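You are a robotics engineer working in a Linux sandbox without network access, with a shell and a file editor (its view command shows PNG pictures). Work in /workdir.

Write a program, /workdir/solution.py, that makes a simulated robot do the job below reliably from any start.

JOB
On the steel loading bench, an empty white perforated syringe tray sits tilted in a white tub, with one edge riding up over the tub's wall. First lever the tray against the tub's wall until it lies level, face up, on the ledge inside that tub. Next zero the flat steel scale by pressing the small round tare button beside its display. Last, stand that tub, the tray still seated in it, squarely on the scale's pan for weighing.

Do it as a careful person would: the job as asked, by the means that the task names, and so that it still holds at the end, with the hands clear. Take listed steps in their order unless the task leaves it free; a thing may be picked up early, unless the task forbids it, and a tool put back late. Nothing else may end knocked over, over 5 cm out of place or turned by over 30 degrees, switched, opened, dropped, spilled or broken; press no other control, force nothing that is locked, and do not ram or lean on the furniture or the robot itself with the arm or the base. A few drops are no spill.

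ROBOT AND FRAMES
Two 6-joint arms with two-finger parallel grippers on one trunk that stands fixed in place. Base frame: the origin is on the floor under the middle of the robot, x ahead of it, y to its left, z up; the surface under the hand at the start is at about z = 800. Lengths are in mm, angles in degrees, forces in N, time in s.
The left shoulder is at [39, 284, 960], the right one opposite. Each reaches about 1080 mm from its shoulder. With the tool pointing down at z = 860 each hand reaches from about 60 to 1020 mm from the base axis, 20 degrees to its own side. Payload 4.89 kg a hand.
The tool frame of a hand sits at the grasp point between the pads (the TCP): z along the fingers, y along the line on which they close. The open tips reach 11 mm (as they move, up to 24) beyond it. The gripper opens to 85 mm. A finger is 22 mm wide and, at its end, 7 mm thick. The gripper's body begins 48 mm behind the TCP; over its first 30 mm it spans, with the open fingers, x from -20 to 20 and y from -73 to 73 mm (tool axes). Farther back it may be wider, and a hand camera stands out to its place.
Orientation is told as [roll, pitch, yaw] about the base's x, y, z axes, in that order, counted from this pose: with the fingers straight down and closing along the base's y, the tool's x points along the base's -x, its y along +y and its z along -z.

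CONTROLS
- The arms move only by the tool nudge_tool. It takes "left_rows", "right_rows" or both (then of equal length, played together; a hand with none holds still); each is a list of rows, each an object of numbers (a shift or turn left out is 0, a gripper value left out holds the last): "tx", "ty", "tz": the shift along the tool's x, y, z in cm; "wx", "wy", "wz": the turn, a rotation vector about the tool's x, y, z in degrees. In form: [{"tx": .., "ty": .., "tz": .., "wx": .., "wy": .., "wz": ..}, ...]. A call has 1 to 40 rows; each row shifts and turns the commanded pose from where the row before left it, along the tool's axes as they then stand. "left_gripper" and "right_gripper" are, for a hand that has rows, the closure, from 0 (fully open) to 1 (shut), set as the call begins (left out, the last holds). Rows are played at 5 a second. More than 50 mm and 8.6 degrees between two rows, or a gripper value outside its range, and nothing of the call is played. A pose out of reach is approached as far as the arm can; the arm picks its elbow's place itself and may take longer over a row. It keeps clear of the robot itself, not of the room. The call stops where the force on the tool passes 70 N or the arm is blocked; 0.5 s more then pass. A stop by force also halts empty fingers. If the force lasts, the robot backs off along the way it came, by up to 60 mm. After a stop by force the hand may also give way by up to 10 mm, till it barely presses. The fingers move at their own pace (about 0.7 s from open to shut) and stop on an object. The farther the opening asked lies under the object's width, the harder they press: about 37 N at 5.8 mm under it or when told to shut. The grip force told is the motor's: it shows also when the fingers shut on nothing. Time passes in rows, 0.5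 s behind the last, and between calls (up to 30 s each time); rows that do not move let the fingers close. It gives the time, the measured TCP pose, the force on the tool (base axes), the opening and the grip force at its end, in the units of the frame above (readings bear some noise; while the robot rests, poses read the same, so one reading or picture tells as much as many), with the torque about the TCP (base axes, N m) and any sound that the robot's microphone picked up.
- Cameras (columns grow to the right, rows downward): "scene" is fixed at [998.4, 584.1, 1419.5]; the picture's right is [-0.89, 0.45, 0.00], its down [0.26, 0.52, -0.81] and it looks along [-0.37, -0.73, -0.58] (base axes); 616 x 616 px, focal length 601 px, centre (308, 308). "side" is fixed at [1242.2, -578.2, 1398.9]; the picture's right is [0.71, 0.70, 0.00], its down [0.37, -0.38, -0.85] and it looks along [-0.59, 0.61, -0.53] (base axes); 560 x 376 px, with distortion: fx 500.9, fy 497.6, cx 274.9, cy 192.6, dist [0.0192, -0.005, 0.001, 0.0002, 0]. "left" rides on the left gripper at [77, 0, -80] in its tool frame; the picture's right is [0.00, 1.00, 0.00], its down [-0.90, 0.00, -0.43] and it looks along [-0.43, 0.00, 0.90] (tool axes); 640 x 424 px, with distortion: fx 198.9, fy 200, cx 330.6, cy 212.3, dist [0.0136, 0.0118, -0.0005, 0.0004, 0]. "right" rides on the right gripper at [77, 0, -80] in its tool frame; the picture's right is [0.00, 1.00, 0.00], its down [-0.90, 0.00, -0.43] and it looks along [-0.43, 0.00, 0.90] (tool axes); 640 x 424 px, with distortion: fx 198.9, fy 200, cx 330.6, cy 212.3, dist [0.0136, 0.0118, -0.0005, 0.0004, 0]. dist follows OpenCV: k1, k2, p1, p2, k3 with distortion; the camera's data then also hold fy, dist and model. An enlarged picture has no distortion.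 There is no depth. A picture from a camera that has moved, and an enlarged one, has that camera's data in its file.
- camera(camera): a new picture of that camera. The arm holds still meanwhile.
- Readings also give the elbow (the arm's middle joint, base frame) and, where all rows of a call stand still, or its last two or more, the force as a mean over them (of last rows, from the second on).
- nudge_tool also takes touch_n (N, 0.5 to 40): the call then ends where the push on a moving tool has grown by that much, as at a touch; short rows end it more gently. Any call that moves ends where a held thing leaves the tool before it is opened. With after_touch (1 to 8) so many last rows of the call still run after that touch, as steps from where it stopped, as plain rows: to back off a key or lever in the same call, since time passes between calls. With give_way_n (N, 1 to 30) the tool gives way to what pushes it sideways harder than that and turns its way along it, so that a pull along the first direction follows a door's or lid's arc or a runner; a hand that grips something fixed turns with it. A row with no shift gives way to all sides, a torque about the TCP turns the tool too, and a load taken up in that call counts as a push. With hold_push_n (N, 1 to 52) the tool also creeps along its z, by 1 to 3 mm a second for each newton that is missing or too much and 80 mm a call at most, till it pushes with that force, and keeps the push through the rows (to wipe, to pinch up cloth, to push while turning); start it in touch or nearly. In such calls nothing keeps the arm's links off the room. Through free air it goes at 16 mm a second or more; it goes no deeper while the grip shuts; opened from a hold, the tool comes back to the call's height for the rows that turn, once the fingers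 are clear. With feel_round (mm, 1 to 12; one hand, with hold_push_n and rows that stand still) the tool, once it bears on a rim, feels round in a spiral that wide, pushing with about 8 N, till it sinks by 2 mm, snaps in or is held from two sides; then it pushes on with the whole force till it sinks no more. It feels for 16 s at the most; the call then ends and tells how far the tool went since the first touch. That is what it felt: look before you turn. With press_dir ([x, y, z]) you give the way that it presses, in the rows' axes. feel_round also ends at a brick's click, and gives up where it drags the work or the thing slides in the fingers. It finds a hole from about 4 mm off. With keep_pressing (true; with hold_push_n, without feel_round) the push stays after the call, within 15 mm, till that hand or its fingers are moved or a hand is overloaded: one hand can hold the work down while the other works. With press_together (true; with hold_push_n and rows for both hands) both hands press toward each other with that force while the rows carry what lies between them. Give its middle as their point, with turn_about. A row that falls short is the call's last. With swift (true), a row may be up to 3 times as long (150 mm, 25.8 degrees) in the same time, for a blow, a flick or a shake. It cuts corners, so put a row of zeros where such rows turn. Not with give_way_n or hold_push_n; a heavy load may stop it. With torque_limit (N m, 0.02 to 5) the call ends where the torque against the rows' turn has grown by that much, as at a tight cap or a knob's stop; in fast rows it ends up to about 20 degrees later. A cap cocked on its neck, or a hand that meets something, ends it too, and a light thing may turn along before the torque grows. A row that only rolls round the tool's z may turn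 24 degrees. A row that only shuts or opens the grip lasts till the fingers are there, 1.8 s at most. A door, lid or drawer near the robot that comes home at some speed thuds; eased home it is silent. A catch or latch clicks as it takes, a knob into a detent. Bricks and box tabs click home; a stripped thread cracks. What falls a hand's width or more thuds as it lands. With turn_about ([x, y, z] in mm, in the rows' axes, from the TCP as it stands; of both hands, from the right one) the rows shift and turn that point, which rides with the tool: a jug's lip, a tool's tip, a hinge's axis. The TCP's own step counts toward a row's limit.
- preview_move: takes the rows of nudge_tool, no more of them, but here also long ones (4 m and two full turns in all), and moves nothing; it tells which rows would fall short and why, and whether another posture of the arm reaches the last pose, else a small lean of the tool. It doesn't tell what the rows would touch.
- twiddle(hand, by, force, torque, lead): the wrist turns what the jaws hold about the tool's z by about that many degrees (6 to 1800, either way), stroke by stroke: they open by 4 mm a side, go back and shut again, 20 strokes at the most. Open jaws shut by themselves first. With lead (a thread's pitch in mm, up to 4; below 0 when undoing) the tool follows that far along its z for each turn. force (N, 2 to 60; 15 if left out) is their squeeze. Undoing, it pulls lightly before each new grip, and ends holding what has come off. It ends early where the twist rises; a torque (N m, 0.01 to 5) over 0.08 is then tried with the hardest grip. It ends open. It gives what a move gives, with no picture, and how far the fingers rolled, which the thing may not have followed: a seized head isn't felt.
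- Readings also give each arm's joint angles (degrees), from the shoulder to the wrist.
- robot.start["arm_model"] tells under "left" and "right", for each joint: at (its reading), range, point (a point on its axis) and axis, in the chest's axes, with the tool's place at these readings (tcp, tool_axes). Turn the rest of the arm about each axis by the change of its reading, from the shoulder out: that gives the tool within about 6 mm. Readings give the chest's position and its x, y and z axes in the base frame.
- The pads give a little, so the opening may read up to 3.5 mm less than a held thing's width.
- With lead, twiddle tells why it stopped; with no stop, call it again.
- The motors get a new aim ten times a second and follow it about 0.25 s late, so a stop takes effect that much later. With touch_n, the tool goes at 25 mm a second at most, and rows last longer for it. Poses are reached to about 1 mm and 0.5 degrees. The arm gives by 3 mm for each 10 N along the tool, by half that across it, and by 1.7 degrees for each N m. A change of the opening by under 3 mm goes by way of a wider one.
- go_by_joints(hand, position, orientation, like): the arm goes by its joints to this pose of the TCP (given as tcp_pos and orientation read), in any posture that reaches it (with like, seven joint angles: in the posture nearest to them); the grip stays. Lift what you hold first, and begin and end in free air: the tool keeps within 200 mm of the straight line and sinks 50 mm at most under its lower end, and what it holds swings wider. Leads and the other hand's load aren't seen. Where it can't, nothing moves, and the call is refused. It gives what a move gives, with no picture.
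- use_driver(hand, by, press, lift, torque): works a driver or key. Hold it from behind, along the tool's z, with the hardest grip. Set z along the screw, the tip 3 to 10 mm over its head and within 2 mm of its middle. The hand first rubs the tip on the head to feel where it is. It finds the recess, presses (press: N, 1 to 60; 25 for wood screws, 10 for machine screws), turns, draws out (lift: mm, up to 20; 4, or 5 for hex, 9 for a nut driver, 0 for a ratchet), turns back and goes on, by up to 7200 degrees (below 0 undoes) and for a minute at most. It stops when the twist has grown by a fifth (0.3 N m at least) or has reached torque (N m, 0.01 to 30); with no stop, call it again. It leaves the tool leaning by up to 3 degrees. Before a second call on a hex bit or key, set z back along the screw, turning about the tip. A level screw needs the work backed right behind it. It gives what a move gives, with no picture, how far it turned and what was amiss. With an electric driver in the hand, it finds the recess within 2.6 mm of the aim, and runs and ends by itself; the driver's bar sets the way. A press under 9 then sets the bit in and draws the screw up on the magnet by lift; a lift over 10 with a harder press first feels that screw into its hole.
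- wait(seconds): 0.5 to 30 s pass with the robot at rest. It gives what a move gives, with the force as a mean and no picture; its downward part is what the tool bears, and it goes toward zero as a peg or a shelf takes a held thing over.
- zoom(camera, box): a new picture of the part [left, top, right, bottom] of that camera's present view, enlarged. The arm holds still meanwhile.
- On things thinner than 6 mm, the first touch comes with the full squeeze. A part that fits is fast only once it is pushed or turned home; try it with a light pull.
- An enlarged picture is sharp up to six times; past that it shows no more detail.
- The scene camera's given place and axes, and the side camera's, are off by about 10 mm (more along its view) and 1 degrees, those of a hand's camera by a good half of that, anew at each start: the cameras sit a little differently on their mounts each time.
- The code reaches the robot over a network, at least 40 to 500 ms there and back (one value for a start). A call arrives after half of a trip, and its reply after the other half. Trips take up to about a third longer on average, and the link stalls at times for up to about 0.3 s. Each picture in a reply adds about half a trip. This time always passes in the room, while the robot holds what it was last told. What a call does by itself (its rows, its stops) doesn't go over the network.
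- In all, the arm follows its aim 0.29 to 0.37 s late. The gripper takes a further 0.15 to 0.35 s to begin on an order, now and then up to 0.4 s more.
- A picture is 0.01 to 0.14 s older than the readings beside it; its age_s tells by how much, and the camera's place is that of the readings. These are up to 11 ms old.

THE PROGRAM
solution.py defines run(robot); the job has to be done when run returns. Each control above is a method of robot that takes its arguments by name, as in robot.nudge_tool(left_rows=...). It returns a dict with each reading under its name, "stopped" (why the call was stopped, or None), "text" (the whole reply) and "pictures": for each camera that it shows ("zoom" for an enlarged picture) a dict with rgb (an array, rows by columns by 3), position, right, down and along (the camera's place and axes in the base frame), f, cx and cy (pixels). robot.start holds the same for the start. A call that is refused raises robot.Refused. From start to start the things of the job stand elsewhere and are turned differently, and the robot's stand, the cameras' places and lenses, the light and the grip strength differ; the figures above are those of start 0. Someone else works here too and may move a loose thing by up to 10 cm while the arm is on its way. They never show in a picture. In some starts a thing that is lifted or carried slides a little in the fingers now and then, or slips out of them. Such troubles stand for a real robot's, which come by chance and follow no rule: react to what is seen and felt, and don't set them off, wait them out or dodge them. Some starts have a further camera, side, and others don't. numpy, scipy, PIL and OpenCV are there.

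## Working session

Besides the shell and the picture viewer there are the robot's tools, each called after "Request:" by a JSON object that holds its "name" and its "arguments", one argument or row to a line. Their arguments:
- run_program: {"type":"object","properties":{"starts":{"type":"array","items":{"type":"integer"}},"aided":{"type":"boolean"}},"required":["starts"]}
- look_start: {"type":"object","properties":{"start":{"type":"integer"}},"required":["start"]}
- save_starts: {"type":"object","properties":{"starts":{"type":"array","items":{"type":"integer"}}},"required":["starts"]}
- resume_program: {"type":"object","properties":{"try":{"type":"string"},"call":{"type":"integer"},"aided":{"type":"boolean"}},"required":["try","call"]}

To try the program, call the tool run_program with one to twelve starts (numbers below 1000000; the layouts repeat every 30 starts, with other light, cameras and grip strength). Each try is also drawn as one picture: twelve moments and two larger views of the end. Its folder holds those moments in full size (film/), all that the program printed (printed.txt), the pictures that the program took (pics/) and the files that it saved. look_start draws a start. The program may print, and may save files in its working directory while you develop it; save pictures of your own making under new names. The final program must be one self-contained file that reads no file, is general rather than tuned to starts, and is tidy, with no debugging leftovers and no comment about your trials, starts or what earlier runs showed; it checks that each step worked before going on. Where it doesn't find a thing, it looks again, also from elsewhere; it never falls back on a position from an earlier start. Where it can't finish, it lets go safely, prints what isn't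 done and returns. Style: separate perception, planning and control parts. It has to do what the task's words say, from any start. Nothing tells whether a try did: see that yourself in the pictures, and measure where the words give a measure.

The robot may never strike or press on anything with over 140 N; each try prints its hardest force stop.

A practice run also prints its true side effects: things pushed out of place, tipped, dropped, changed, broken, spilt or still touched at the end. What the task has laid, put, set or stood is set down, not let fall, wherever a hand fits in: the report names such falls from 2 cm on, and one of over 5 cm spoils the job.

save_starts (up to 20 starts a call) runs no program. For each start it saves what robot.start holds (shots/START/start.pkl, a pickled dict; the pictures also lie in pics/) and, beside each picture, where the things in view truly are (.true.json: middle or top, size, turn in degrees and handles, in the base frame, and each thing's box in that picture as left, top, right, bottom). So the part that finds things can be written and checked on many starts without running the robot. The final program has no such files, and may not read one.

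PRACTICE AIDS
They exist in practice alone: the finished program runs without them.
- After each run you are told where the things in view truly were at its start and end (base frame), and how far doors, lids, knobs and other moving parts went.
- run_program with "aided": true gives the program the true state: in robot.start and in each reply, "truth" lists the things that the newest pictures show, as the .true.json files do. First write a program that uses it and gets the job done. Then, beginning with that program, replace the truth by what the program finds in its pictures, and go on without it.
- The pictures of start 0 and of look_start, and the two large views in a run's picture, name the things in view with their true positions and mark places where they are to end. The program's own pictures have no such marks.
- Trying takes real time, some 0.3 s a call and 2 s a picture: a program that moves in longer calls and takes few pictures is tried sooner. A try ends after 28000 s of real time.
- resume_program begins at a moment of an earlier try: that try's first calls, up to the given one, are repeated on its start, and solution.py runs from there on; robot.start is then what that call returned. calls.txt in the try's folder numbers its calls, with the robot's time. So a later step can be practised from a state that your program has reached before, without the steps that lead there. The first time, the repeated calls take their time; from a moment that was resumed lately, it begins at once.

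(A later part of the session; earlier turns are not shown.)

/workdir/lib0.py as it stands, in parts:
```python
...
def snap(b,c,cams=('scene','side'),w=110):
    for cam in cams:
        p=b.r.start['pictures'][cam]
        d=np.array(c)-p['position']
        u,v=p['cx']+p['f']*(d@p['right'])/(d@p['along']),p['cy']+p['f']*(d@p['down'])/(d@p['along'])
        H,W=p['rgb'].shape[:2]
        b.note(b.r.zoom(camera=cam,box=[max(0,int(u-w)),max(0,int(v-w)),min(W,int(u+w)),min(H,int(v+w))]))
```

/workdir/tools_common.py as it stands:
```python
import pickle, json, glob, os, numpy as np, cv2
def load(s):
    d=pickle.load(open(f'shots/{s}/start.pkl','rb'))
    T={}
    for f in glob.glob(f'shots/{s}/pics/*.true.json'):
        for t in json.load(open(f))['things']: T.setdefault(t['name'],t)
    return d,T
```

View /workdir/tmp/a.png

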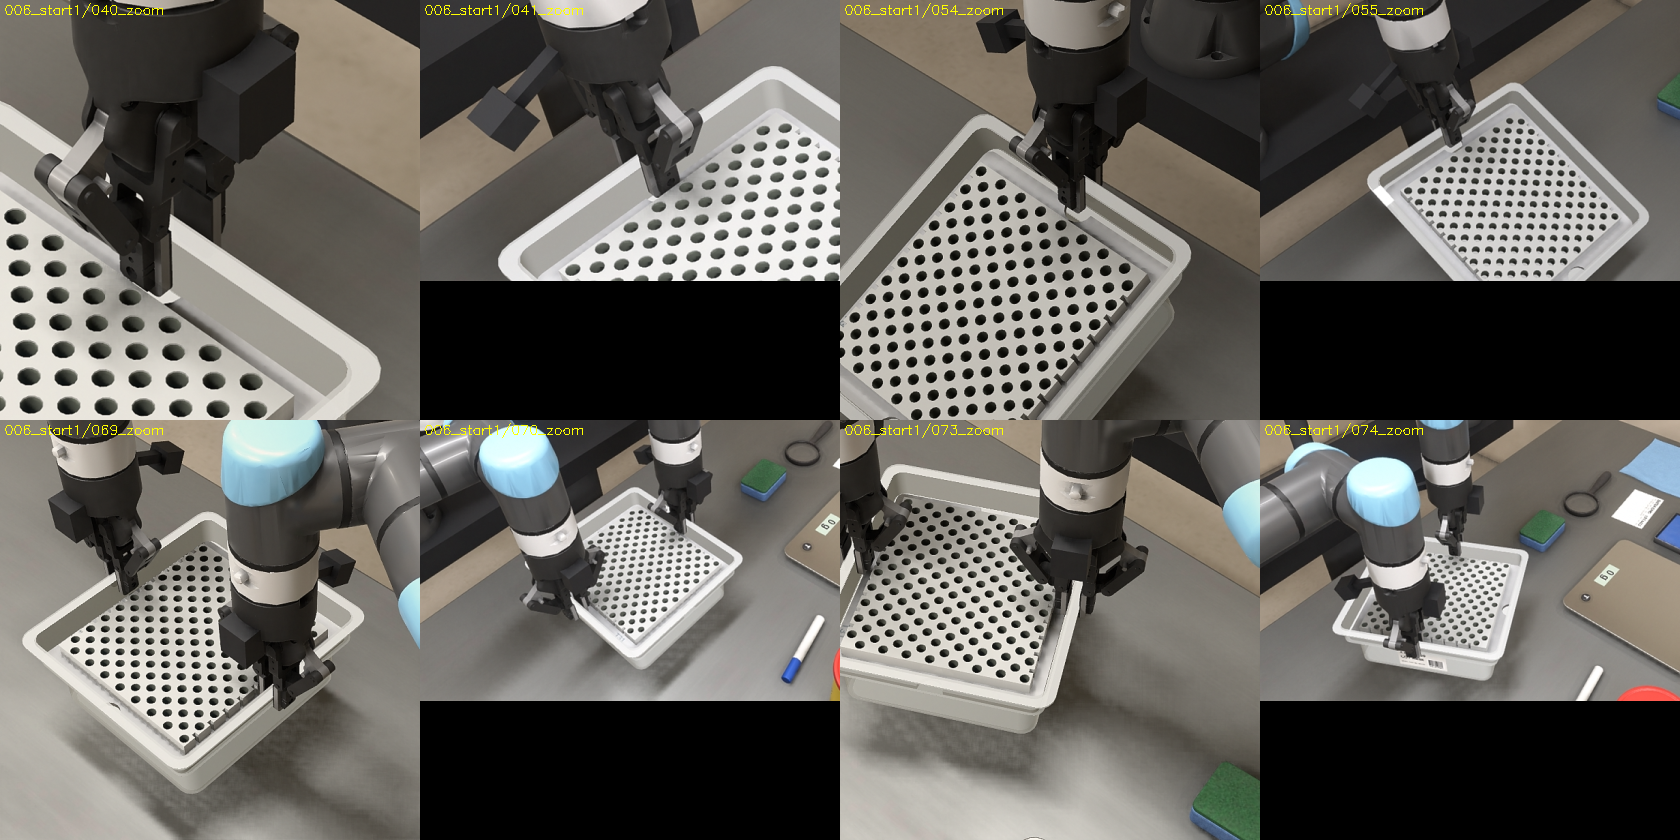

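```bash
cd /workdir; mkdir -p src; cat > src/a_head.py <<'E'
"""Seat a tilted syringe tray in its tub, tare the scale, and stand the tub on the pan.

Perception  finds the tray by its pattern of holes, which also serves to calibrate the
            cameras, and the scale by its button, its display and its outline.
Planning    turns those poses into tool poses that the arms can reach.
Control     plays the poses as rows, and Job runs the steps and checks each of them.

Lengths are in mm, angles in degrees and forces in N. A pose is a 4 x 4 matrix.
"""
import itertools
from collections import namedtuple

import cv2
import numpy as np
from scipy import ndimage
from scipy.optimize import least_squares, minimize
from scipy.spatial import cKDTree
from scipy.spatial.distance import cdist
from scipy.spatial.transform import Rotation

# ======================================================================================
# Dimensions
# ======================================================================================

HANDS = ("left", "right")
NOMINAL_BENCH_Z = 800.0

# Tray: a thin plate under a perforated block. Origin in the middle of the block's top,
# x along its length and, while it is tilted, downhill.
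TRAY_HALF_LENGTH = 120.0
TRAY_HEIGHT = 19.0
BLOCK_HALF_LENGTH = 102.5
BLOCK_HEIGHT = 15.0
HOLE_RADIUS = 4.8
HOLE_PITCH = np.array([10.13, 11.62])
HOLE_GRID = (20, 16)                  # a chequerboard: every other site is a hole

# Tub: origin in the middle of its underside, x along its length.
LEDGE_HEIGHT = 66.0
RIM_HEIGHT = 97.0
TUB_INNER_HALF_LENGTH = 124.0
RIM_HALF_SPACING = 115.3              # to the middle of the flange on a long wall

# Scale: origin in the middle of the pan's top, x pointing away from the display.
SCALE_HEIGHT = 18.0
SCALE_OUTLINE = (-178.0, 142.0, -120.0, 120.0)
DISPLAY_OUTLINE = (-157.0, -131.0, -31.0, 31.0)
DISPLAY_MIDDLE = np.array([-144.0, 0.0, 0.0])
BUTTON_TOP = np.array([-144.0, -78.0, 3.0])
BUTTON_RADIUS = 9.0

# Gripper, in the tool frame.
TIP_REACH = 24.0
FINGER_HALF_WIDTH = 11.0
FULL_OPENING = 85.0
HAND_CAMERA_AT = np.array([77.0, 0.0, -80.0])
HAND_CAMERA_PITCH = 25.5


# ======================================================================================
# Geometry
# ======================================================================================

def shift(x=0.0, y=0.0, z=0.0):
    pose = np.eye(4)
    pose[:3, 3] = x, y, z
    return pose


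def turn(axes, angles):
    pose = np.eye(4)
    pose[:3, :3] = Rotation.from_euler(axes, angles, degrees=True).as_matrix()
    return pose


def from_vector(vector):
    """The pose for a shift and a rotation vector."""
    pose = shift(*vector[:3])
    pose[:3, :3] = Rotation.from_rotvec(vector[3:6], degrees=True).as_matrix()
    return pose


def to_vector(pose):
    return np.r_[pose[:3, 3], Rotation.from_matrix(pose[:3, :3]).as_rotvec(degrees=True)]


def between(first, second):
    """The second pose in the frame of the first."""
    return np.linalg.inv(first) @ second


def separation(first, second):
    """The distance and the angle between two poses."""
    vector = to_vector(between(first, second))
    return np.linalg.norm(vector[:3]), np.linalg.norm(vector[3:])


def apply(pose, points):
    return np.asarray(points, float) @ pose[:3, :3].T + pose[:3, 3]


def yaw_of(pose):
    return np.degrees(np.arctan2(pose[1, 0], pose[0, 0]))


def tilt_of(pose):
    return np.degrees(np.arccos(np.clip(pose[2, 2], -1.0, 1.0)))


def wrapped(angle, period=360.0):
    return (angle + period / 2) % period - period / 2


def level_pose(pose, height):
    """The pose laid level at this height."""
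    return shift(pose[0, 3], pose[1, 3], height) @ turn("z", yaw_of(pose))


def blend(first, second, share):
    return first @ from_vector(share * to_vector(between(first, second)))


def step_count(first, second, stride, swing):
    distance, angle = separation(first, second)
    return max(1, int(np.ceil(max(distance / stride, angle / swing))))


def subdivide(waypoints, stride, swing):
    """Evenly spaced poses through the waypoints, without the first one."""
    poses = []
    for first, second in zip(waypoints, waypoints[1:]):
        count = step_count(first, second, stride, swing)
        poses += [blend(first, second, (index + 1) / count) for index in range(count)]
    return poses


TOOL_DOWN = turn("y", 180)
HALF_TURN = turn("z", 180)


E
cat > src/b_perc.py <<'E'
# ======================================================================================
# Perception
# ======================================================================================

Sighting = namedtuple("Sighting", "view pose holes pixels")


class View:
    """An undistorted picture and the pose of the camera that took it."""

    def __init__(self, camera, picture, mount):
        self.camera = camera
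        self.matrix = np.array([[picture["f"], 0.0, picture["cx"] - 0.5],
                                [0.0, picture.get("fy", picture["f"]), picture["cy"] - 0.5],
                                [0.0, 0.0, 1.0]])
        rgb = np.ascontiguousarray(picture["rgb"], dtype=np.uint8)
        if picture.get("dist") is not None:
            rgb = cv2.undistort(rgb, self.matrix, np.array(picture["dist"], float))
        self.log_rgb = np.log(rgb.astype(np.float32) + 20.0)
        self.stated_pose = shift(*picture["position"])
        axes = np.array([picture["right"], picture["down"], picture["along"]], float).T
        self.stated_pose[:3, :3] = Rotation.from_matrix(axes).as_matrix()
        self.pose = self.stated_pose @ mount

    def project(self, points, camera_pose=None):
        pose = self.pose if camera_pose is None else camera_pose
        rays = apply(np.linalg.inv(pose), points) @ self.matrix.T
        pixels = rays[..., :2] / np.maximum(rays[..., 2:], 1.0)
        return np.where(rays[..., 2:] > 1.0, pixels, -1000.0)

    def contains(self, pixels):
        height, width = self.log_rgb.shape[:2]
        return np.all((pixels > 2) & (pixels < [width - 3, height - 3]), axis=-1)


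class Patch:
    """A view redrawn on the xy plane of a frame; rows run along x, columns along y."""

    def __init__(self, view, frame, half_size, step):
        self.frame, self.step = frame, step
        self.middle = np.ceil(np.broadcast_to(half_size, 2) / step).astype(int)
        cells = np.stack(np.indices(2 * self.middle + 1), axis=-1)
        pixels = view.project(apply(frame, self.points(cells))).astype(np.float32)
        self.seen = view.contains(pixels)
        self.colour = cv2.remap(view.log_rgb, np.clip(pixels, -10, 10000), None,
                                cv2.INTER_LINEAR, borderMode=cv2.BORDER_REPLICATE)
        self.grey = self.colour.mean(axis=2)

    def points(self, cells):
        flat = (np.asarray(cells) - self.middle) * self.step
        return np.concatenate([flat, np.zeros_like(flat[..., :1])], axis=-1)

    def cells(self, points):
        return np.asarray(points)[..., :2] / self.step + self.middle

    def sample(self, image, points):
        coordinates = np.moveaxis(self.cells(points), -1, 0)
        return ndimage.map_coordinates(image, coordinates, order=1, output=float)

    def blurred(self, image, sigma):
        return cv2.GaussianBlur(image, (0, 0), sigma / self.step)

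    def edges(self, image, softness):
        """Gradients along x and y, scaled so that any clear edge counts about 1."""
        along_x, along_y = np.gradient(self.blurred(image, max(0.5, 0.7 * self.step)), self.step)
        strength = np.hypot(along_x, along_y)
        nearby = ndimage.maximum_filter(strength, 2 * int(np.ceil(1.5 / self.step)) + 1)
        weight = (self.seen / (nearby + softness)).astype(np.float32)
        return along_x * weight, along_y * weight

    def dark_discs(self, radius):
        """How well the outline of a dark disc fits round each cell, up to 1."""
        reach = int(np.ceil((radius + 2.0) / self.step))
        x, y = np.mgrid[-reach:reach + 1, -reach:reach + 1] * self.step
        distance = np.hypot(x, y) + 1e-6
        ring = np.exp(-0.5 * ((distance - radius) / max(0.35, 0.6 * self.step)) ** 2)
        ring /= ring.sum() * distance
        along_x, along_y = self.edges(self.grey, 0.04)
        return cv2.filter2D(along_x, -1, ring * x) + cv2.filter2D(along_y, -1, ring * y)

    def peaks(self, image, spacing, least):
        """Local maxima as points of the plane, the strongest first."""
        highest = ndimage.maximum_filter(image, 2 * int(spacing / self.step) + 1)
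        cells = np.argwhere((image == highest) & (image > least) & self.seen)
        return self.points(cells[np.argsort(-image[tuple(cells.T)])])

    def peak_near(self, image, point, reach):
        """The sub-cell place and height of the maximum near a point; height 0 if none."""
        size = int(np.ceil(reach / self.step))
        corner = np.round(self.cells(point)).astype(int) - size
        window = image[corner[0]:corner[0] + 2 * size + 1, corner[1]:corner[1] + 2 * size + 1]
        row, column = np.unravel_index(np.argmax(window), window.shape)
        if not (0 < row < 2 * size and 0 < column < 2 * size):
            return point, 0.0
        lines = window[row - 1:row + 2, column], window[row, column - 1:column + 2]
        fine = [0.5 * (a - c) / (a - 2 * b + c - 1e-9) for a, b, c in lines]
        return self.points(corner + [row, column] + np.array(fine)), window[row, column]


# ---- The tray ------------------------------------------------------------------------

def site_points(sites):
    flat = np.asarray(sites) * HOLE_PITCH
    return np.concatenate([flat, np.zeros_like(flat[..., :1])], axis=-1)


GRID_MIDDLE = (np.array(HOLE_GRID) - 1) / 2
HOLES = site_points([site - GRID_MIDDLE for site in np.ndindex(HOLE_GRID) if sum(site) % 2 == 0])


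def mapped(homography, points):
    return cv2.perspectiveTransform(np.asarray(points, float)[None], homography)[0]


def lattice_basis(spots, tree, index):
    """Two steps that lead from a spot to further spots both ways, or None."""
    offsets = spots[tree.query(spots[index], k=7)[1][1:]] - spots[index]
    mirrored = tree.query(spots[index] - offsets)[0] < 2.5
    steps = offsets[mirrored & (np.linalg.norm(offsets, axis=1) < 24.0)]
    for first, second in itertools.combinations(steps, 2):
        area = np.linalg.det([first, second])
        if 0.45 < abs(area) / (2 * HOLE_PITCH.prod()) < 1.9:
            return first, second * np.sign(area)
    return None


def grow_lattice(spots, origin, basis):
    """The indices and whole-number coordinates of the spots that continue a lattice."""
    to_lattice = np.linalg.inv(np.vstack([np.column_stack([*basis, origin]), [0, 0, 1]]))
    for radius in (1.5, 2.3, 3.3, 4.5, 6.0, 8.0, 11.0, 15.0, 20.0):
        exact = mapped(to_lattice, spots)
        whole = np.round(exact)
        members = np.flatnonzero((np.linalg.norm(exact - whole, axis=1) < 0.2)
                                 & (np.linalg.norm(whole, axis=1) < radius))
        members = members[(cdist(whole[members], whole[members]) < 1.5).sum(axis=1) > 3]
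        if len(members) < 7:
            return None
        to_lattice = cv2.findHomography(spots[members], whole[members])[0]
        if to_lattice is None:
            return None
    return members, whole[members]


def find_lattices(patch):
    """Regular fields of dark spots, each as (points in the base frame, coordinates)."""
    darkness = patch.blurred(patch.grey, 6.0) - patch.blurred(patch.grey, 2.5)
    points = patch.peaks(darkness, 4.0, 0.025)
    if len(points) < 30:
        return
    spots = points[:, :2]
    tree, used = cKDTree(spots), np.zeros(len(spots), bool)
    for index in range(len(spots)):
        basis = None if used[index] else lattice_basis(spots, tree, index)
        grown = grow_lattice(spots, spots[index], basis) if basis else None
        if grown and len(grown[0]) >= 25 and used[grown[0]].mean() < 0.7:
            used[grown[0]] = True
            yield apply(patch.frame, points[grown[0]]), grown[1]


def fit_pose(view, pose, holes, pixels):
    """The pose, near the given one, that puts the holes on their pixels, and each miss."""
    def misses(vector):
        return (view.project(apply(pose @ from_vector(vector), holes)) - pixels).ravel()

    fit = least_squares(misses, np.zeros(6), loss="soft_l1", f_scale=0.5, max_nfev=30)
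    pose = pose @ from_vector(fit.x)
    depth = apply(between(view.pose, pose), holes)[:, 2]
    return pose, np.linalg.norm(fit.fun.reshape(-1, 2), axis=1) * depth / view.matrix[0, 0]


def lattice_poses(view, points, coordinates):
    """The plausible poses of a tray that shows this lattice, with a hole at the origin."""
    pixels = view.project(points)
    coordinates = coordinates - np.round(coordinates.mean(axis=0))
    for entries in itertools.product((-1, 0, 1), repeat=4):
        change = np.reshape(entries, (2, 2))
        if entries[:2] < (0, 0) or round(np.linalg.det(change)) != 1:
            continue
        holes = site_points(coordinates @ change @ [[1, -1], [1, 1]])
        affine = np.linalg.lstsq(holes + [0, 0, 1], points, rcond=None)[0]
        if np.linalg.cond(affine[:2, :2]) > 2.0:
            continue
        yaw = np.degrees(np.arctan2(affine[0, 1] - affine[1, 0], affine[0, 0] + affine[1, 1]))
        pose, misses = fit_pose(view, shift(*affine[2]) @ turn("z", yaw), holes, pixels)
        if np.median(misses) < 1.5 and tilt_of(pose) < 30 and abs(pose[2, 3] - affine[2, 2]) < 65:
            yield pose


def centre_pattern(view, pose):
    """Slides a lattice pose by whole holes onto the tray's middle; None if that is unclear."""
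    patch = Patch(view, pose, 230.0, 1.0)
    sites = np.stack(np.mgrid[-21:22, -18:19], axis=-1)
    points = site_points(sites)
    is_site = sites.sum(axis=-1) % 2 == 0
    discs = ndimage.maximum_filter(patch.dark_discs(HOLE_RADIUS), 5)
    is_hole = is_site & (patch.sample(discs, points) > 0.33)
    if is_hole.sum() < 30:
        return None
    light = patch.sample(ndimage.maximum_filter(patch.grey, 13), points)
    in_plain_view = (patch.sample(patch.seen * 1.0, points) > 0.5) & (
        patch.sample(ndimage.minimum_filter(patch.grey, 7), points) > np.median(light[is_hole]) - 0.9)
    votes = np.where(is_hole, 1.0, -0.6 * (is_site & in_plain_view))
    totals = np.lib.stride_tricks.sliding_window_view(votes, HOLE_GRID).sum(axis=(2, 3))
    totals[~is_site[:totals.shape[0], :totals.shape[1]]] = -np.inf
    second, best = np.sort(totals, axis=None)[-2:]
    if best < 30 or best - second < 2.0:
        return None
    corner = sites[np.unravel_index(np.argmax(totals), totals.shape)]
    return pose @ shift(*site_points(corner + GRID_MIDDLE))


def refine_tray(view, pose):
    """Measures each hole near where the pose expects it; a Sighting, or None."""
    for reach in (3.0, 1.5):
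        patch = Patch(view, pose, 112.0, 0.4)
        discs = patch.dark_discs(HOLE_RADIUS)
        places, fits = map(np.array, zip(*(patch.peak_near(discs, hole, reach) for hole in HOLES)))
        clear = fits > max(0.3, 0.75 * np.percentile(fits, 85))
        if clear.sum() < 30:
            return None
        holes, pixels = HOLES[clear], view.project(apply(pose, places[clear]))
        pose, misses = fit_pose(view, pose, holes, pixels)
    close = misses < 0.7
    if close.sum() < 30 or close.mean() < 0.7:
        return None
    return Sighting(view, pose, holes[close], pixels[close])


def find_trays(view, near, half_size):
    """All trays that the view shows round a point, the best seen first."""
    sightings = []
    for points, coordinates in find_lattices(Patch(view, shift(*near), half_size, 1.0)):
        for pose in lattice_poses(view, points, coordinates):
            centred = centre_pattern(view, pose)
            sighting = None if centred is None else refine_tray(view, centred)
            if sighting:
                sightings.append(sighting)
    return sorted(sightings, key=lambda sighting: -len(sighting.holes))


def facing(sighting, direction):
    """The tray looks the same after a half turn: picks the end that points this way."""
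    if sighting.pose[:3, 0] @ direction >= 0:
        return sighting
    return sighting._replace(pose=sighting.pose @ HALF_TURN, holes=-sighting.holes)


def calibrate(sightings, mounts):
    """Fits one tray pose to all sightings, with the mounts of the cameras not in mounts.

    Gives the pose, the new mounts and the worst view's median miss in pixels.
    """
    guess = sightings[0].pose
    sightings = [facing(sighting, guess[:3, 0]) for sighting in sightings]
    unknown = sorted({sighting.view.camera for sighting in sightings} - set(mounts))
    leeway = np.tile([20.0, 20.0, 20.0, 2.0, 2.0, 2.0], len(unknown))

    def unpack(vector):
        poses = [from_vector(part) for part in vector.reshape(-1, 6)]
        return guess @ poses[0], dict(zip(unknown, poses[1:]))

    def misses(vector):
        pose, fitted = unpack(vector)
        every = {**mounts, **fitted}
        return [view.project(apply(pose, holes), view.stated_pose @ every[view.camera]) - pixels
                for view, _, holes, pixels in sightings]

    def residuals(vector):
        return np.concatenate([np.concatenate(misses(vector)).ravel(), vector[6:] / leeway])

    fit = least_squares(residuals, np.zeros(6 + len(leeway)), loss="soft_l1", f_scale=0.5, max_nfev=60)
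    worst = max(np.median(np.linalg.norm(miss, axis=1)) for miss in misses(fit.x))
    return (*unpack(fit.x), worst)


E
cat src/a_head.py src/b_perc.py > core.py
cat > t_tray.py <<'E'
from tools_common import *
from core import *
import time,sys
for s in range(30):
    d,T=load(s); t=T['empty syringe tray']
    true=shift(*t['centre'])@turn('z',t['yaw'])@turn('y',11.63)@shift(z=9.5)
    o=[]
    for c,p in d['pictures'].items():
        t0=time.time()
        S=find_trays(View(c,p,np.eye(4)),[650,0,905],(450,800))
        o.append(c+':'+','.join('%d/%.0fmm/%.0fd/t%.0f'%(len(x.holes),*separation(true,facing(x,true[:3,0]).pose),tilt_of(x.pose)) for x in S))
    print(s,*o,'%.1fs'%(time.time()-t0))
E
python3 t_tray.py
```

```text
0 scene:158/14mm/1d/t12,117/616mm/27d/t1 right:106/4mm/1d/t11 left:141/8mm/1d/t12 side:160/18mm/1d/t12 0.4s
1 scene:160/17mm/1d/t12 right:160/4mm/0d/t12 left:143/21mm/0d/t12 side:160/13mm/1d/t11 0.4s
2 scene:160/21mm/1d/t12 right:115/8mm/1d/t12,55/666mm/59d/t0 left:122/9mm/0d/t12 side: 0.4s
3 scene:153/13mm/0d/t12 right:136/9mm/1d/t12 left:157/3mm/1d/t12 side:138/592mm/55d/t0,125/5mm/1d/t12 0.6s
4 scene:160/17mm/1d/t12 right:151/6mm/1d/t11 left:118/9mm/1d/t12 side: 0.8s
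5 scene:160/14mm/1d/t11 right:131/9mm/1d/t12,52/669mm/37d/t1 left:129/16mm/1d/t12,57/672mm/37d/t0 side:115/680mm/38d/t1 0.6s
6 scene:160/19mm/1d/t12 right:154/3mm/0d/t12 left:157/9mm/1d/t12,63/538mm/87d/t1 side:136/522mm/88d/t0 0.6s
7 scene:160/14mm/1d/t11 right:153/5mm/1d/t11 left:139/15mm/0d/t11 side:147/16mm/1d/t12 0.6s
8 scene:159/37mm/1d/t11,84/589mm/13d/t1,58/547mm/92d/t11 right:86/3mm/0d/t12,52/609mm/12d/t1 left: side: 0.4s
9 scene:160/12mm/0d/t11 right:155/2mm/1d/t12 left: side:110/9mm/1d/t11,33/590mm/26d/t12 0.6s
10 scene:159/30mm/2d/t11 right:76/12mm/2d/t12 left: side:155/22mm/2d/t11 0.4s
11 scene:160/13mm/1d/t12 right:155/4mm/0d/t12 left:158/8mm/1d/t12 side: 0.6s
12 scene:158/24mm/1d/t11 right:146/7mm/0d/t12 left:49/17mm/1d/t12 side:143/10mm/0d/t12 0.4s
13 scene:151/18mm/0d/t11,46/503mm/84d/t1 right:126/7mm/2d/t12,71/508mm/83d/t1 left:132/4mm/0d/t12,48/500mm/84d/t0,45/411mm/17d/t7 side:160/9mm/1d/t12 0.4s
14 scene:160/8mm/0d/t11 right:147/6mm/0d/t11,60/598mm/27d/t0 left:160/11mm/0d/t12 side: 0.6s
15 scene:158/8mm/1d/t11,33/594mm/62d/t3 right:155/17mm/1d/t12 left:54/15mm/0d/t12 side:115/7mm/1d/t12 0.6s
16 scene:160/19mm/1d/t11 right:140/11mm/1d/t12,91/721mm/42d/t0 left:160/8mm/0d/t11 side:126/18mm/1d/t12 0.8s
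17 scene:153/23mm/1d/t11,117/669mm/68d/t1 right:95/10mm/0d/t12 left:155/14mm/1d/t12,66/672mm/69d/t0 side:154/11mm/1d/t11 0.3s
18 scene:160/16mm/1d/t12 right:150/9mm/1d/t12 left:49/13mm/1d/t11 side:154/10mm/1d/t12 0.4s
19 scene:160/10mm/0d/t12 right:152/5mm/0d/t12 left:159/5mm/1d/t12 side:97/598mm/27d/t0 0.6s
20 scene:160/22mm/1d/t12 right:160/10mm/1d/t12 left: side: 0.6s
21 scene:158/7mm/1d/t12,81/40mm/83d/t21 right:157/8mm/1d/t12 left:133/4mm/1d/t12 side:122/8mm/1d/t12 0.3s
22 scene:160/11mm/1d/t12,95/491mm/19d/t0 right:134/8mm/0d/t11,59/510mm/20d/t1 left:120/10mm/1d/t11,82/514mm/20d/t1 side:159/12mm/1d/t12 0.4s
23 scene:158/20mm/0d/t12 right:132/7mm/1d/t12,54/523mm/58d/t0 left:137/1mm/0d/t12,33/512mm/58d/t0 side:157/2mm/1d/t12 0.4s
24 scene:159/29mm/1d/t12,31/463mm/28d/t1 right:158/4mm/1d/t12,66/478mm/27d/t1 left: side:159/3mm/0d/t12 0.4s
25 scene:160/14mm/1d/t11 right:155/11mm/1d/t12 left:118/12mm/1d/t11 side:46/544mm/12d/t0 0.7s
26 scene:156/11mm/2d/t12 right:158/2mm/1d/t12 left:93/15mm/1d/t12 side:157/5mm/1d/t11 0.4s
27 scene:134/31mm/1d/t11,106/685mm/41d/t0 right:125/6mm/0d/t12,47/658mm/40d/t0 left:86/2mm/1d/t12 side:36/643mm/61d/t16 0.6s
28 scene:160/35mm/1d/t12 right:126/12mm/1d/t12 left:129/9mm/0d/t12 side:112/680mm/37d/t0 0.6s
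29 scene:159/13mm/1d/t12 right:126/8mm/0d/t11,60/597mm/19d/t0 left:129/14mm/1d/t11,60/590mm/19d/t1,50/498mm/72d/t6 side:129/584mm/19d/t1 0.6s
```

```bash
cd /workdir; python3 - <<'E'
s=open('src/b_perc.py').read()
s=s.replace('''    return sorted(sightings, key=lambda sighting: -len(sighting.holes))
''','''    distinct = []
    for sighting in sorted(sightings, key=lambda sighting: -len(sighting.holes)):
        if all(separation(sighting.pose, other.pose)[0] > 200 for other in distinct):
            distinct.append(sighting)
    return distinct
''')
open('src/b_perc.py','w').write(s)
E
cat > src/c_scale.py <<'E'
# ---- The scale -----------------------------------------------------------------------

def outline_points(outline, margin=0.0, inset=0.0, count=12):
    """Points along the four sides of a rectangle grown by margin, short of its corners."""
    x0, x1, y0, y1 = outline
    xs, ys = np.linspace(x0 + inset, x1 - inset, count), np.linspace(y0 + inset, y1 - inset, count)
    sides = [(x0 - margin, ys), (x1 + margin, ys), (xs, y0 - margin), (xs, y1 + margin)]
    return np.array([np.stack(np.broadcast_arrays(x, y, 0.0), axis=-1) for x, y in sides])


def greenness(patch):
    return patch.colour[..., 1] - 0.5 * (patch.colour[..., 0] + patch.colour[..., 2])


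def about_button(x, y, yaw):
    """The scale's pose in a patch, given by the place of its button."""
    return shift(x, y) @ turn("z", yaw) @ shift(*-BUTTON_TOP[:2])


def spot_scale(patch):
    """The rough pose of the best pair of a dark disc and a pale green window, or None."""
    green = patch.blurred(greenness(patch), 1.5)
    discs = patch.dark_discs(BUTTON_RADIUS)
    yaws = np.arange(-180.0, 180.0, 2.0)
    inside, outside = (np.array([apply(about_button(0, 0, yaw), outline_points(DISPLAY_OUTLINE, margin, 5.0))
                                 for yaw in yaws]) for margin in (-4.5, 5.5))
    best, best_score = None, 0.0
    for button in patch.peaks(discs, 8.0, 0.35)[:150]:
        within = np.median(patch.sample(green, inside + button), axis=2).min(axis=1)
        around = np.median(patch.sample(green, outside + button), axis=2).max(axis=1)
        contrast = np.where(within < 0.3, within - around, 0.0)
        score = min(contrast.max(), 0.06) * patch.sample(discs, button[None])[0]
        if contrast.max() > 0.015 and score > best_score:
            best, best_score = about_button(*button[:2], yaws[np.argmax(contrast)]), score
    return None if best is None else patch.frame @ best


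def refine_scale(view, pose):
    """Centres the button, then turns the scale about it till its edges fit; None if they don't."""
    patch = Patch(view, pose @ shift(*BUTTON_TOP), 22.0, 0.4)
    centre, fit = patch.peak_near(patch.dark_discs(BUTTON_RADIUS), np.zeros(3), 6.0)
    if fit < 0.3:
        return None
    patch = Patch(view, pose @ shift(*centre), (200.0, 150.0), 0.8)
    gradients = [patch.edges(patch.colour[..., channel], 0.02) for channel in range(3)]
    across = [patch.blurred(np.mean([abs(pair[axis]) for pair in gradients], axis=0), 0.8) for axis in (0, 1)]
    outlines = outline_points(DISPLAY_OUTLINE, inset=2.0, count=30), outline_points(SCALE_OUTLINE, -1.0, 25.0, 60)

    def edge_fit(candidate):
        return np.mean([patch.sample(across[index // 2], apply(candidate, side)).mean()
                        for outline in outlines for index, side in enumerate(outline)])

    best = max((about_button(*BUTTON_TOP[:2], yaw) for yaw in np.arange(-6.0, 6.0, 0.1)), key=edge_fit)
    return patch.frame @ best if edge_fit(best) > 0.15 else None


def find_scale(view, near, half_size):
    """The scale's pose, if the view shows it round a point at the height of its pan."""
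    rough = spot_scale(Patch(view, shift(*near), half_size, 1.0))
    return None if rough is None else refine_scale(view, rough)


def display_reads_zero(view, scale):
    """Whether the display shows just a ring-shaped digit and its unit; None if it can't be read."""
    patch = Patch(view, scale @ shift(*DISPLAY_MIDDLE), (11.5, 29.0), 0.25)
    ground, ink = np.percentile(patch.grey, [70, 2])
    if ground - ink < 0.15 or not patch.seen.all():
        return None
    labels, count = ndimage.label(patch.grey < (ground + ink) / 2 + 0.1 * (ground - ink))
    glyphs = [labels == label for label in range(1, count + 1)]
    glyphs = [glyph for glyph in glyphs if glyph.sum() * patch.step ** 2 > 5.0]
    if len(glyphs) < 2:
        return None
    digit = max(glyphs, key=lambda glyph: np.nonzero(glyph)[1].mean())
    eyes, eye_count = ndimage.label(ndimage.binary_fill_holes(digit) & ~digit)
    return bool(len(glyphs) == 2 and eye_count == 1
                and np.ptp(np.nonzero(eyes)[0]) > 0.5 * np.ptp(np.nonzero(digit)[0]))


E
cat src/[a-c]_*.py > core.py
cat > t_scale.py <<'E'
from tools_common import *
from core import *
import time,sys
for s in range(30):
    d,T=load(s); t=T['kitchen scale pan']
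    true=shift(*t['top'])
    o=[]
    for c,p in d['pictures'].items():
        t0=time.time()
        S=find_scale(View(c,p,np.eye(4)),[700,0,818],(450,800))
        o.append(c+':'+('-' if S is None else '%.0fmm/%.1fd'%separation(true,S)))
    print(s,*o,'%.1fs'%(time.time()-t0))
o=pickle.load(open('runs/004_start1/out.pkl','rb'))
for k in (6,7):
    v=View('left',o[k][2]['pictures']['zoom'],np.eye(4)); S=find_scale(v,[750,100,818],200); print(to_vector(S),display_reads_zero(v,S))
E
python3 t_scale.py
```

```text
0 scene:2mm/1.6d right:- left:408mm/2.1d side:- 0.3s
1 scene:14mm/0.5d right:- left:- side:16mm/0.0d 0.3s
2 scene:- right:13mm/0.4d left:- side:2mm/0.4d 0.4s
3 scene:4mm/0.2d right:- left:- side:- 0.3s
4 scene:- right:- left:- side:7mm/0.2d 0.4s
5 scene:12mm/0.2d right:- left:1mm/0.3d side:26mm/0.1d 0.4s
6 scene:4mm/0.4d right:- left:9mm/0.3d side:- 0.3s
7 scene:12mm/0.3d right:- left:- side:11mm/0.6d 0.4s
8 scene:26mm/1.0d right:- left:- side:- 0.3s
9 scene:- right:- left:5mm/0.1d side:12mm/0.1d 0.4s
10 scene:31mm/1.4d right:17mm/0.5d left:3mm/0.7d side:- 0.3s
11 scene:6mm/0.9d right:- left:- side:16mm/1.0d 0.3s
12 scene:17mm/0.8d right:- left:3mm/0.5d side:340mm/21.6d 0.4s
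13 scene:7mm/0.1d right:- left:- side:- 0.3s
14 scene:4mm/0.1d right:- left:371mm/1.6d side:20mm/0.3d 0.4s
15 scene:5mm/0.0d right:- left:- side:9mm/0.3d 0.4s
16 scene:- right:- left:- side:11mm/0.5d 0.4s
17 scene:30mm/0.3d right:16mm/0.9d left:386mm/4.3d side:- 0.3s
18 scene:17mm/0.4d right:- left:2mm/0.3d side:- 0.3s
19 scene:13mm/1.3d right:- left:- side:8mm/0.3d 0.4s
20 scene:17mm/0.8d right:3mm/0.8d left:10mm/1.3d side:20mm/0.1d 0.4s
21 scene:22mm/2.5d right:- left:- side:- 0.3s
22 scene:6mm/1.0d right:- left:- side:- 0.3s
23 scene:10mm/0.1d right:- left:4mm/0.1d side:12mm/1.6d 0.4s
24 scene:27mm/1.0d right:- left:5mm/0.3d side:3mm/1.2d 0.3s
25 scene:- right:- left:- side:8mm/0.2d 0.4s
26 scene:12mm/1.9d right:- left:- side:5mm/0.7d 0.4s
27 scene:24mm/1.3d right:- left:- side:5mm/1.3d 0.3s
28 scene:27mm/0.5d right:20mm/1.8d left:- side:14mm/0.5d 0.4s
29 scene:8mm/0.6d right:- left:- side:20mm/0.6d 0.3sTraceback (most recent call last):
  File "/workdir/t_scale.py", line 15, in <module>
    v=View('left',o[k][2]['pictures']['zoom'],np.eye(4)); S=find_scale(v,[750,100,818],200); print(to_vector(S),display_reads_zero(v,S))
                                                                                                   ~~~~~~~~~^^^
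  File "/workdir/core.py", line 84, in to_vector
    return np.r_[pose[:3, 3], Rotation.from_matrix(pose[:3, :3]).as_rotvec(degrees=True)]
                 ~~~~^^^^^^^
TypeError: 'NoneType' object is not subscriptable
```

```bash
cd /workdir; cat > t2.py <<'E'
from tools_common import *
from core import *
V=[]
for s,c in [(2,'scene'),(4,'scene'),(8,'scene'),(25,'scene'),(22,'scene'),(0,'left'),(3,'left'),(8,'side'),(21,'side'),(22,'side')]:
    d,T=load(s); V.append((View(c,d['pictures'][c],np.eye(4)),T['kitchen scale pan']['top']))
o=pickle.load(open('runs/004_start1/out.pkl','rb'))
for k in (6,7): V.append((View('left',o[k][2]['pictures']['zoom'],np.eye(4)),[896,120,818]))
ims=[]
for v,t in V:
    p=Patch(v,shift(*t)@shift(-144,-30),(45,90),1.0)
    g=p.blurred(greenness(p),1.5); D=p.dark_discs(9)
    print(D.max().round(2),p.dark_discs(8.3).max().round(2),p.dark_discs(9.8).max().round(2),np.percentile(g,[50,97]).round(3))
    im=np.hstack([np.clip(np.exp(p.colour[...,::-1])-20,0,255),np.repeat(np.clip(g*1200+80,0,255)[...,None],3,2),np.repeat(np.clip(D*300,0,255)[...,None],3,2)])
    ims.append(im.astype(np.uint8))
cv2.imwrite('tmp/a.png',cv2.resize(np.hstack([np.vstack(ims[:6]),np.vstack(ims[6:])]),None,fx=1.3,fy=1.3))
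E
python3 t2.py
```

```text
0.35 0.4 0.5 [0.011 0.072]
0.33 0.45 0.35 [-0.001  0.059]
0.58 0.61 0.35 [0.011 0.048]
0.39 0.47 0.45 [0.013 0.071]
0.65 0.59 0.48 [0.    0.058]
0.37 0.4 0.39 [0.001 0.025]
0.25 0.32 0.19 [0.001 0.024]
0.37 0.49 0.33 [0.024 0.056]
0.4 0.51 0.43 [0.026 0.048]
0.4 0.45 0.48 [0.039 0.06 ]
0.6 0.68 0.36 [0.    0.047]
0.54 0.7 0.31 [0.001 0.074]
```

View /workdir/tmp/a.png

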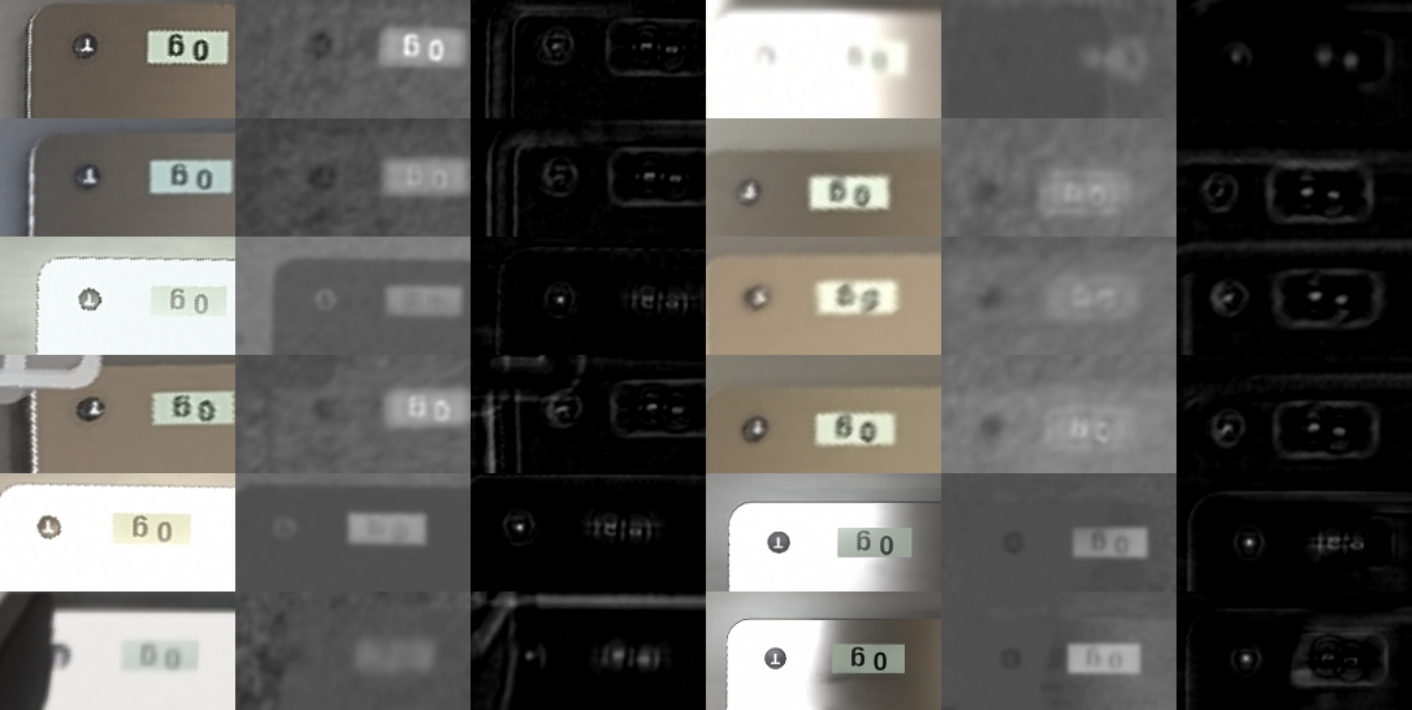

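```bash
cd /workdir; cat > t2.py <<'E'
from tools_common import *
from core import *
from scipy.ndimage import gaussian_filter1d as gf
V=[]
for s,t in ((25,[949,170,818]),(14,[890,170,818])):
    o=pickle.load(open(f'runs/003_start{s}/out.pkl','rb'))
    for k in (3,7): V.append((View('scene',o[k]['pictures']['zoom'],np.eye(4)),t))
o=pickle.load(open('runs/004_start1/out.pkl','rb'))
for k in (6,7): V.append((View('left',o[k][2]['pictures']['zoom'],np.eye(4)),[896,120,818]))
def prof(p,a,b,thr=.05):
    a=np.array(a,float);b=np.array(b,float);n=int(np.linalg.norm(b-a)*10)+1
    P=np.linspace(a,b,n); s=p.sample(np.exp(p.grey),P); d=gf(s,5,order=1)*10/gf(s,15); ax=np.argmax(abs(b-a))
    return [(round(float(P[i,ax]),1),int(100*d[i])) for i in range(1,n-1) if abs(d[i])>thr and abs(d[i])>=abs(d[i-1]) and abs(d[i])>abs(d[i+1])]
for v,t in V:
    F=shift(*t)
    p=Patch(v,F@shift(*BUTTON_TOP),50,.4)
    print([(r,round(float(p.dark_discs(r).max()),2)) for r in (8,8.5,9,9.5,10)])
    c=p.peaks(p.dark_discs(8.8),8,0)[0]
    p=Patch(v,F@shift(*c),(200,150),.3)
    print('  y',prof(p,(-154,-130),(-154,130)))
    print('  x',prof(p,(-190,24),(-120,24)))
E
python3 t2.py
```

```text
[(8, 0.36), (8.5, 0.35), (9, 0.43), (9.5, 0.5), (10, 0.55)]
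  y [(-127.6, -38), (-123.7, 18), (-117.7, 67), (-116.2, -63), (-78.1, -40), (-76.4, 10), (-65.4, 32), (-24.6, 25), (-7.8, -81), (-4.8, 78), (-0.7, -55), (2.1, 36), (37.1, -32)]
  x [(-180.6, 16), (-159.8, 34), (-135.4, -29)]
[(8, 0.33), (8.5, 0.49), (9, 0.75), (9.5, 0.66), (10, 0.42)]
  y [(-120.8, -18), (-119.4, 60), (-83.6, -51), (-79.8, 8), (-78.6, -7), (-74.6, 69), (-31.1, -23), (-14.0, -71), (-10.7, 29), (-9.0, -16), (-5.4, 75), (28.9, 21)]
  x [(-179.1, -7), (-177.7, 50), (-157.9, -19), (-134.1, 23)]
[(8, 0.36), (8.5, 0.36), (9, 0.48), (9.5, 0.62), (10, 0.55)]
  y [(-126.7, -7), (-124.6, -5), (-122.2, 15), (-117.0, 62), (-115.4, -55), (-74.6, -8), (-72.9, -12), (-71.3, 16), (-26.2, 22), (-7.2, -49), (-2.6, 47), (33.8, -28)]
  x [(-177.9, 17), (-156.5, 30), (-132.2, -30)]
[(8, 0.29), (8.5, 0.4), (9, 0.66), (9.5, 0.69), (10, 0.44)]
  y [(-120.4, -25), (-119.0, 61), (-86.2, 6), (-84.4, -71), (-82.5, 8), (-79.3, -24), (-78.1, 14), (-76.7, 15), (-74.1, -20), (-72.4, 75), (-14.0, -100), (-12.5, 5), (-10.8, 76), (-8.0, -85), (-4.4, 104), (29.6, -19)]
  x [(-178.2, 19), (-158.7, 15), (-134.8, -14)]
[(8, 0.71), (8.5, 0.75), (9, 0.51), (9.5, 0.34), (10, 0.28)]
  y [(-118.7, -5), (-117.0, 32), (-33.4, -12), (23.4, -15)]
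  x [(-176.1, -28), (-174.6, 29)]
[(8, 0.74), (8.5, 0.59), (9, 0.34), (9.5, 0.26), (10, 0.22)]
  y [(-116.7, -14), (-115.5, 38), (20.9, -43)]
  x [(-175.2, -7)]
```

```bash
cd /workdir; python3 - <<'E'
s=open('src/a_head.py').read()
s=s.replace("(-157.0, -131.0, -31.0, 31.0)","(-157.0, -133.0, -30.0, 30.0)").replace("DISPLAY_MIDDLE = np.array([-144.0","DISPLAY_MIDDLE = np.array([-145.0")
open('src/a_head.py','w').write(s)
s=open('src/c_scale.py').read()
a=s.index('def spot_scale'); b=s.index('def refine_scale')
s=s[:a]+'''def spot_scale(view, near, half_size):
    """The rough pose of the best pair of a dark spot and a pale green window with print, or None."""
    patch = Patch(view, shift(*near), half_size, 1.0)
    green, grey = patch.blurred(greenness(patch), 1.5), patch.blurred(patch.grey, 1.0)
    yaws = np.arange(-180.0, 180.0, 2.0)
    circle = np.column_stack([np.cos(np.radians(yaws)), np.sin(np.radians(yaws)), 0 * yaws])
    printed, inside, outside = (
        np.array([apply(about_button(0, 0, yaw), outline_points(DISPLAY_OUTLINE, margin, inset)) for yaw in yaws])
        for margin, inset in ((-10.0, 12.0), (-4.0, 5.0), (6.0, 0.0)))
    darkness = patch.blurred(patch.grey, 11.0) - patch.blurred(patch.grey, 5.5)
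    best, best_score = None, 0.0
    for button in patch.peaks(darkness, 8.0, 0.012)[:400]:
        steel = patch.sample(grey, button + 15.0 * circle)
        depth = np.percentile(steel, 15) - np.median(patch.sample(grey, button + 6.5 * circle))
        if depth < 0.06:
            continue
        within = np.median(patch.sample(green, inside + button), axis=2)
        around = np.median(patch.sample(green, outside + button), axis=2)
        ink = (np.percentile(patch.sample(grey, inside + button), 30, axis=(1, 2))
               - np.percentile(patch.sample(grey, printed + button), 8, axis=(1, 2)))
        contrast = (within.min(axis=1) - around.max(axis=1)) * (ink > 0.04) * (abs(around).max(axis=1) < 0.08)
        score = min(contrast.max(), 0.05) * min(depth, 0.25)
        if contrast.max() > 0.015 and score > best_score:
            best, best_score = about_button(*button[:2], yaws[np.argmax(contrast)]), score
    return None if best is None else patch.frame @ best


'''+s[b:]
s=s.replace("rough = spot_scale(Patch(view, shift(*near), half_size, 1.0))","rough = spot_scale(view, near, half_size)")
open('src/c_scale.py','w').write(s)
E
cat src/[a-c]_*.py > core.py; sed -i 's/S=find_scale(View/S=spot_scale(View/; s/\[750,100,818\]/[750,100,805]/' t_scale.py; python3 t_scale.py
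```

```text
0 scene:297mm/16.0d right:- left:- side:- 0.3s
1 scene:13mm/0.0d right:- left:- side:- 0.3s
2 scene:- right:25mm/4.0d left:9mm/2.0d side:6mm/2.0d 0.3s
3 scene:4mm/2.0d right:- left:- side:- 0.3s
4 scene:- right:14mm/4.0d left:- side:3mm/2.0d 0.3s
5 scene:11mm/2.0d right:23mm/4.0d left:5mm/2.0d side:26mm/2.0d 0.3s
6 scene:10mm/2.0d right:- left:8mm/0.0d side:- 0.3s
7 scene:- right:17mm/2.0d left:- side:17mm/2.0d 0.3s
8 scene:22mm/2.0d right:- left:- side:- 0.3s
9 scene:- right:13mm/4.0d left:5mm/2.0d side:14mm/0.0d 0.3s
10 scene:29mm/0.0d right:21mm/4.0d left:5mm/2.0d side:- 0.3s
11 scene:8mm/2.0d right:- left:8mm/2.0d side:- 0.3s
12 scene:15mm/2.0d right:- left:3mm/2.0d side:- 0.3s
13 scene:12mm/2.0d right:- left:- side:- 0.3s
14 scene:- right:- left:15mm/2.0d side:18mm/2.0d 0.3s
15 scene:7mm/4.0d right:12mm/2.0d left:- side:8mm/0.0d 0.3s
16 scene:- right:- left:- side:10mm/2.0d 0.3s
17 scene:- right:22mm/4.0d left:8mm/0.0d side:- 0.3s
18 scene:10mm/2.0d right:- left:2mm/0.0d side:- 0.3s
19 scene:- right:- left:- side:5mm/2.0d 0.3s
20 scene:17mm/2.0d right:- left:7mm/0.0d side:21mm/2.0d 0.3s
21 scene:- right:- left:- side:- 0.3s
22 scene:12mm/2.0d right:- left:- side:- 0.3s
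23 scene:14mm/2.0d right:- left:4mm/0.0d side:- 0.3s
24 scene:24mm/2.0d right:- left:2mm/2.0d side:- 0.3s
25 scene:- right:- left:- side:12mm/2.0d 0.3s
26 scene:8mm/0.0d right:- left:- side:- 0.3s
27 scene:- right:- left:- side:- 0.3s
28 scene:24mm/2.0d right:27mm/4.0d left:- side:14mm/2.0d 0.3s
29 scene:13mm/2.0d right:- left:- side:22mm/2.0d 0.3s
[ 9.04122019e+02  1.29194573e+02  8.05000000e+02  0.00000000e+00
  0.00000000e+00 -6.00000000e-01] True
[ 9.03764348e+02  1.27229667e+02  8.05000000e+02  0.00000000e+00
  0.00000000e+00 -8.00000000e-01] True
```

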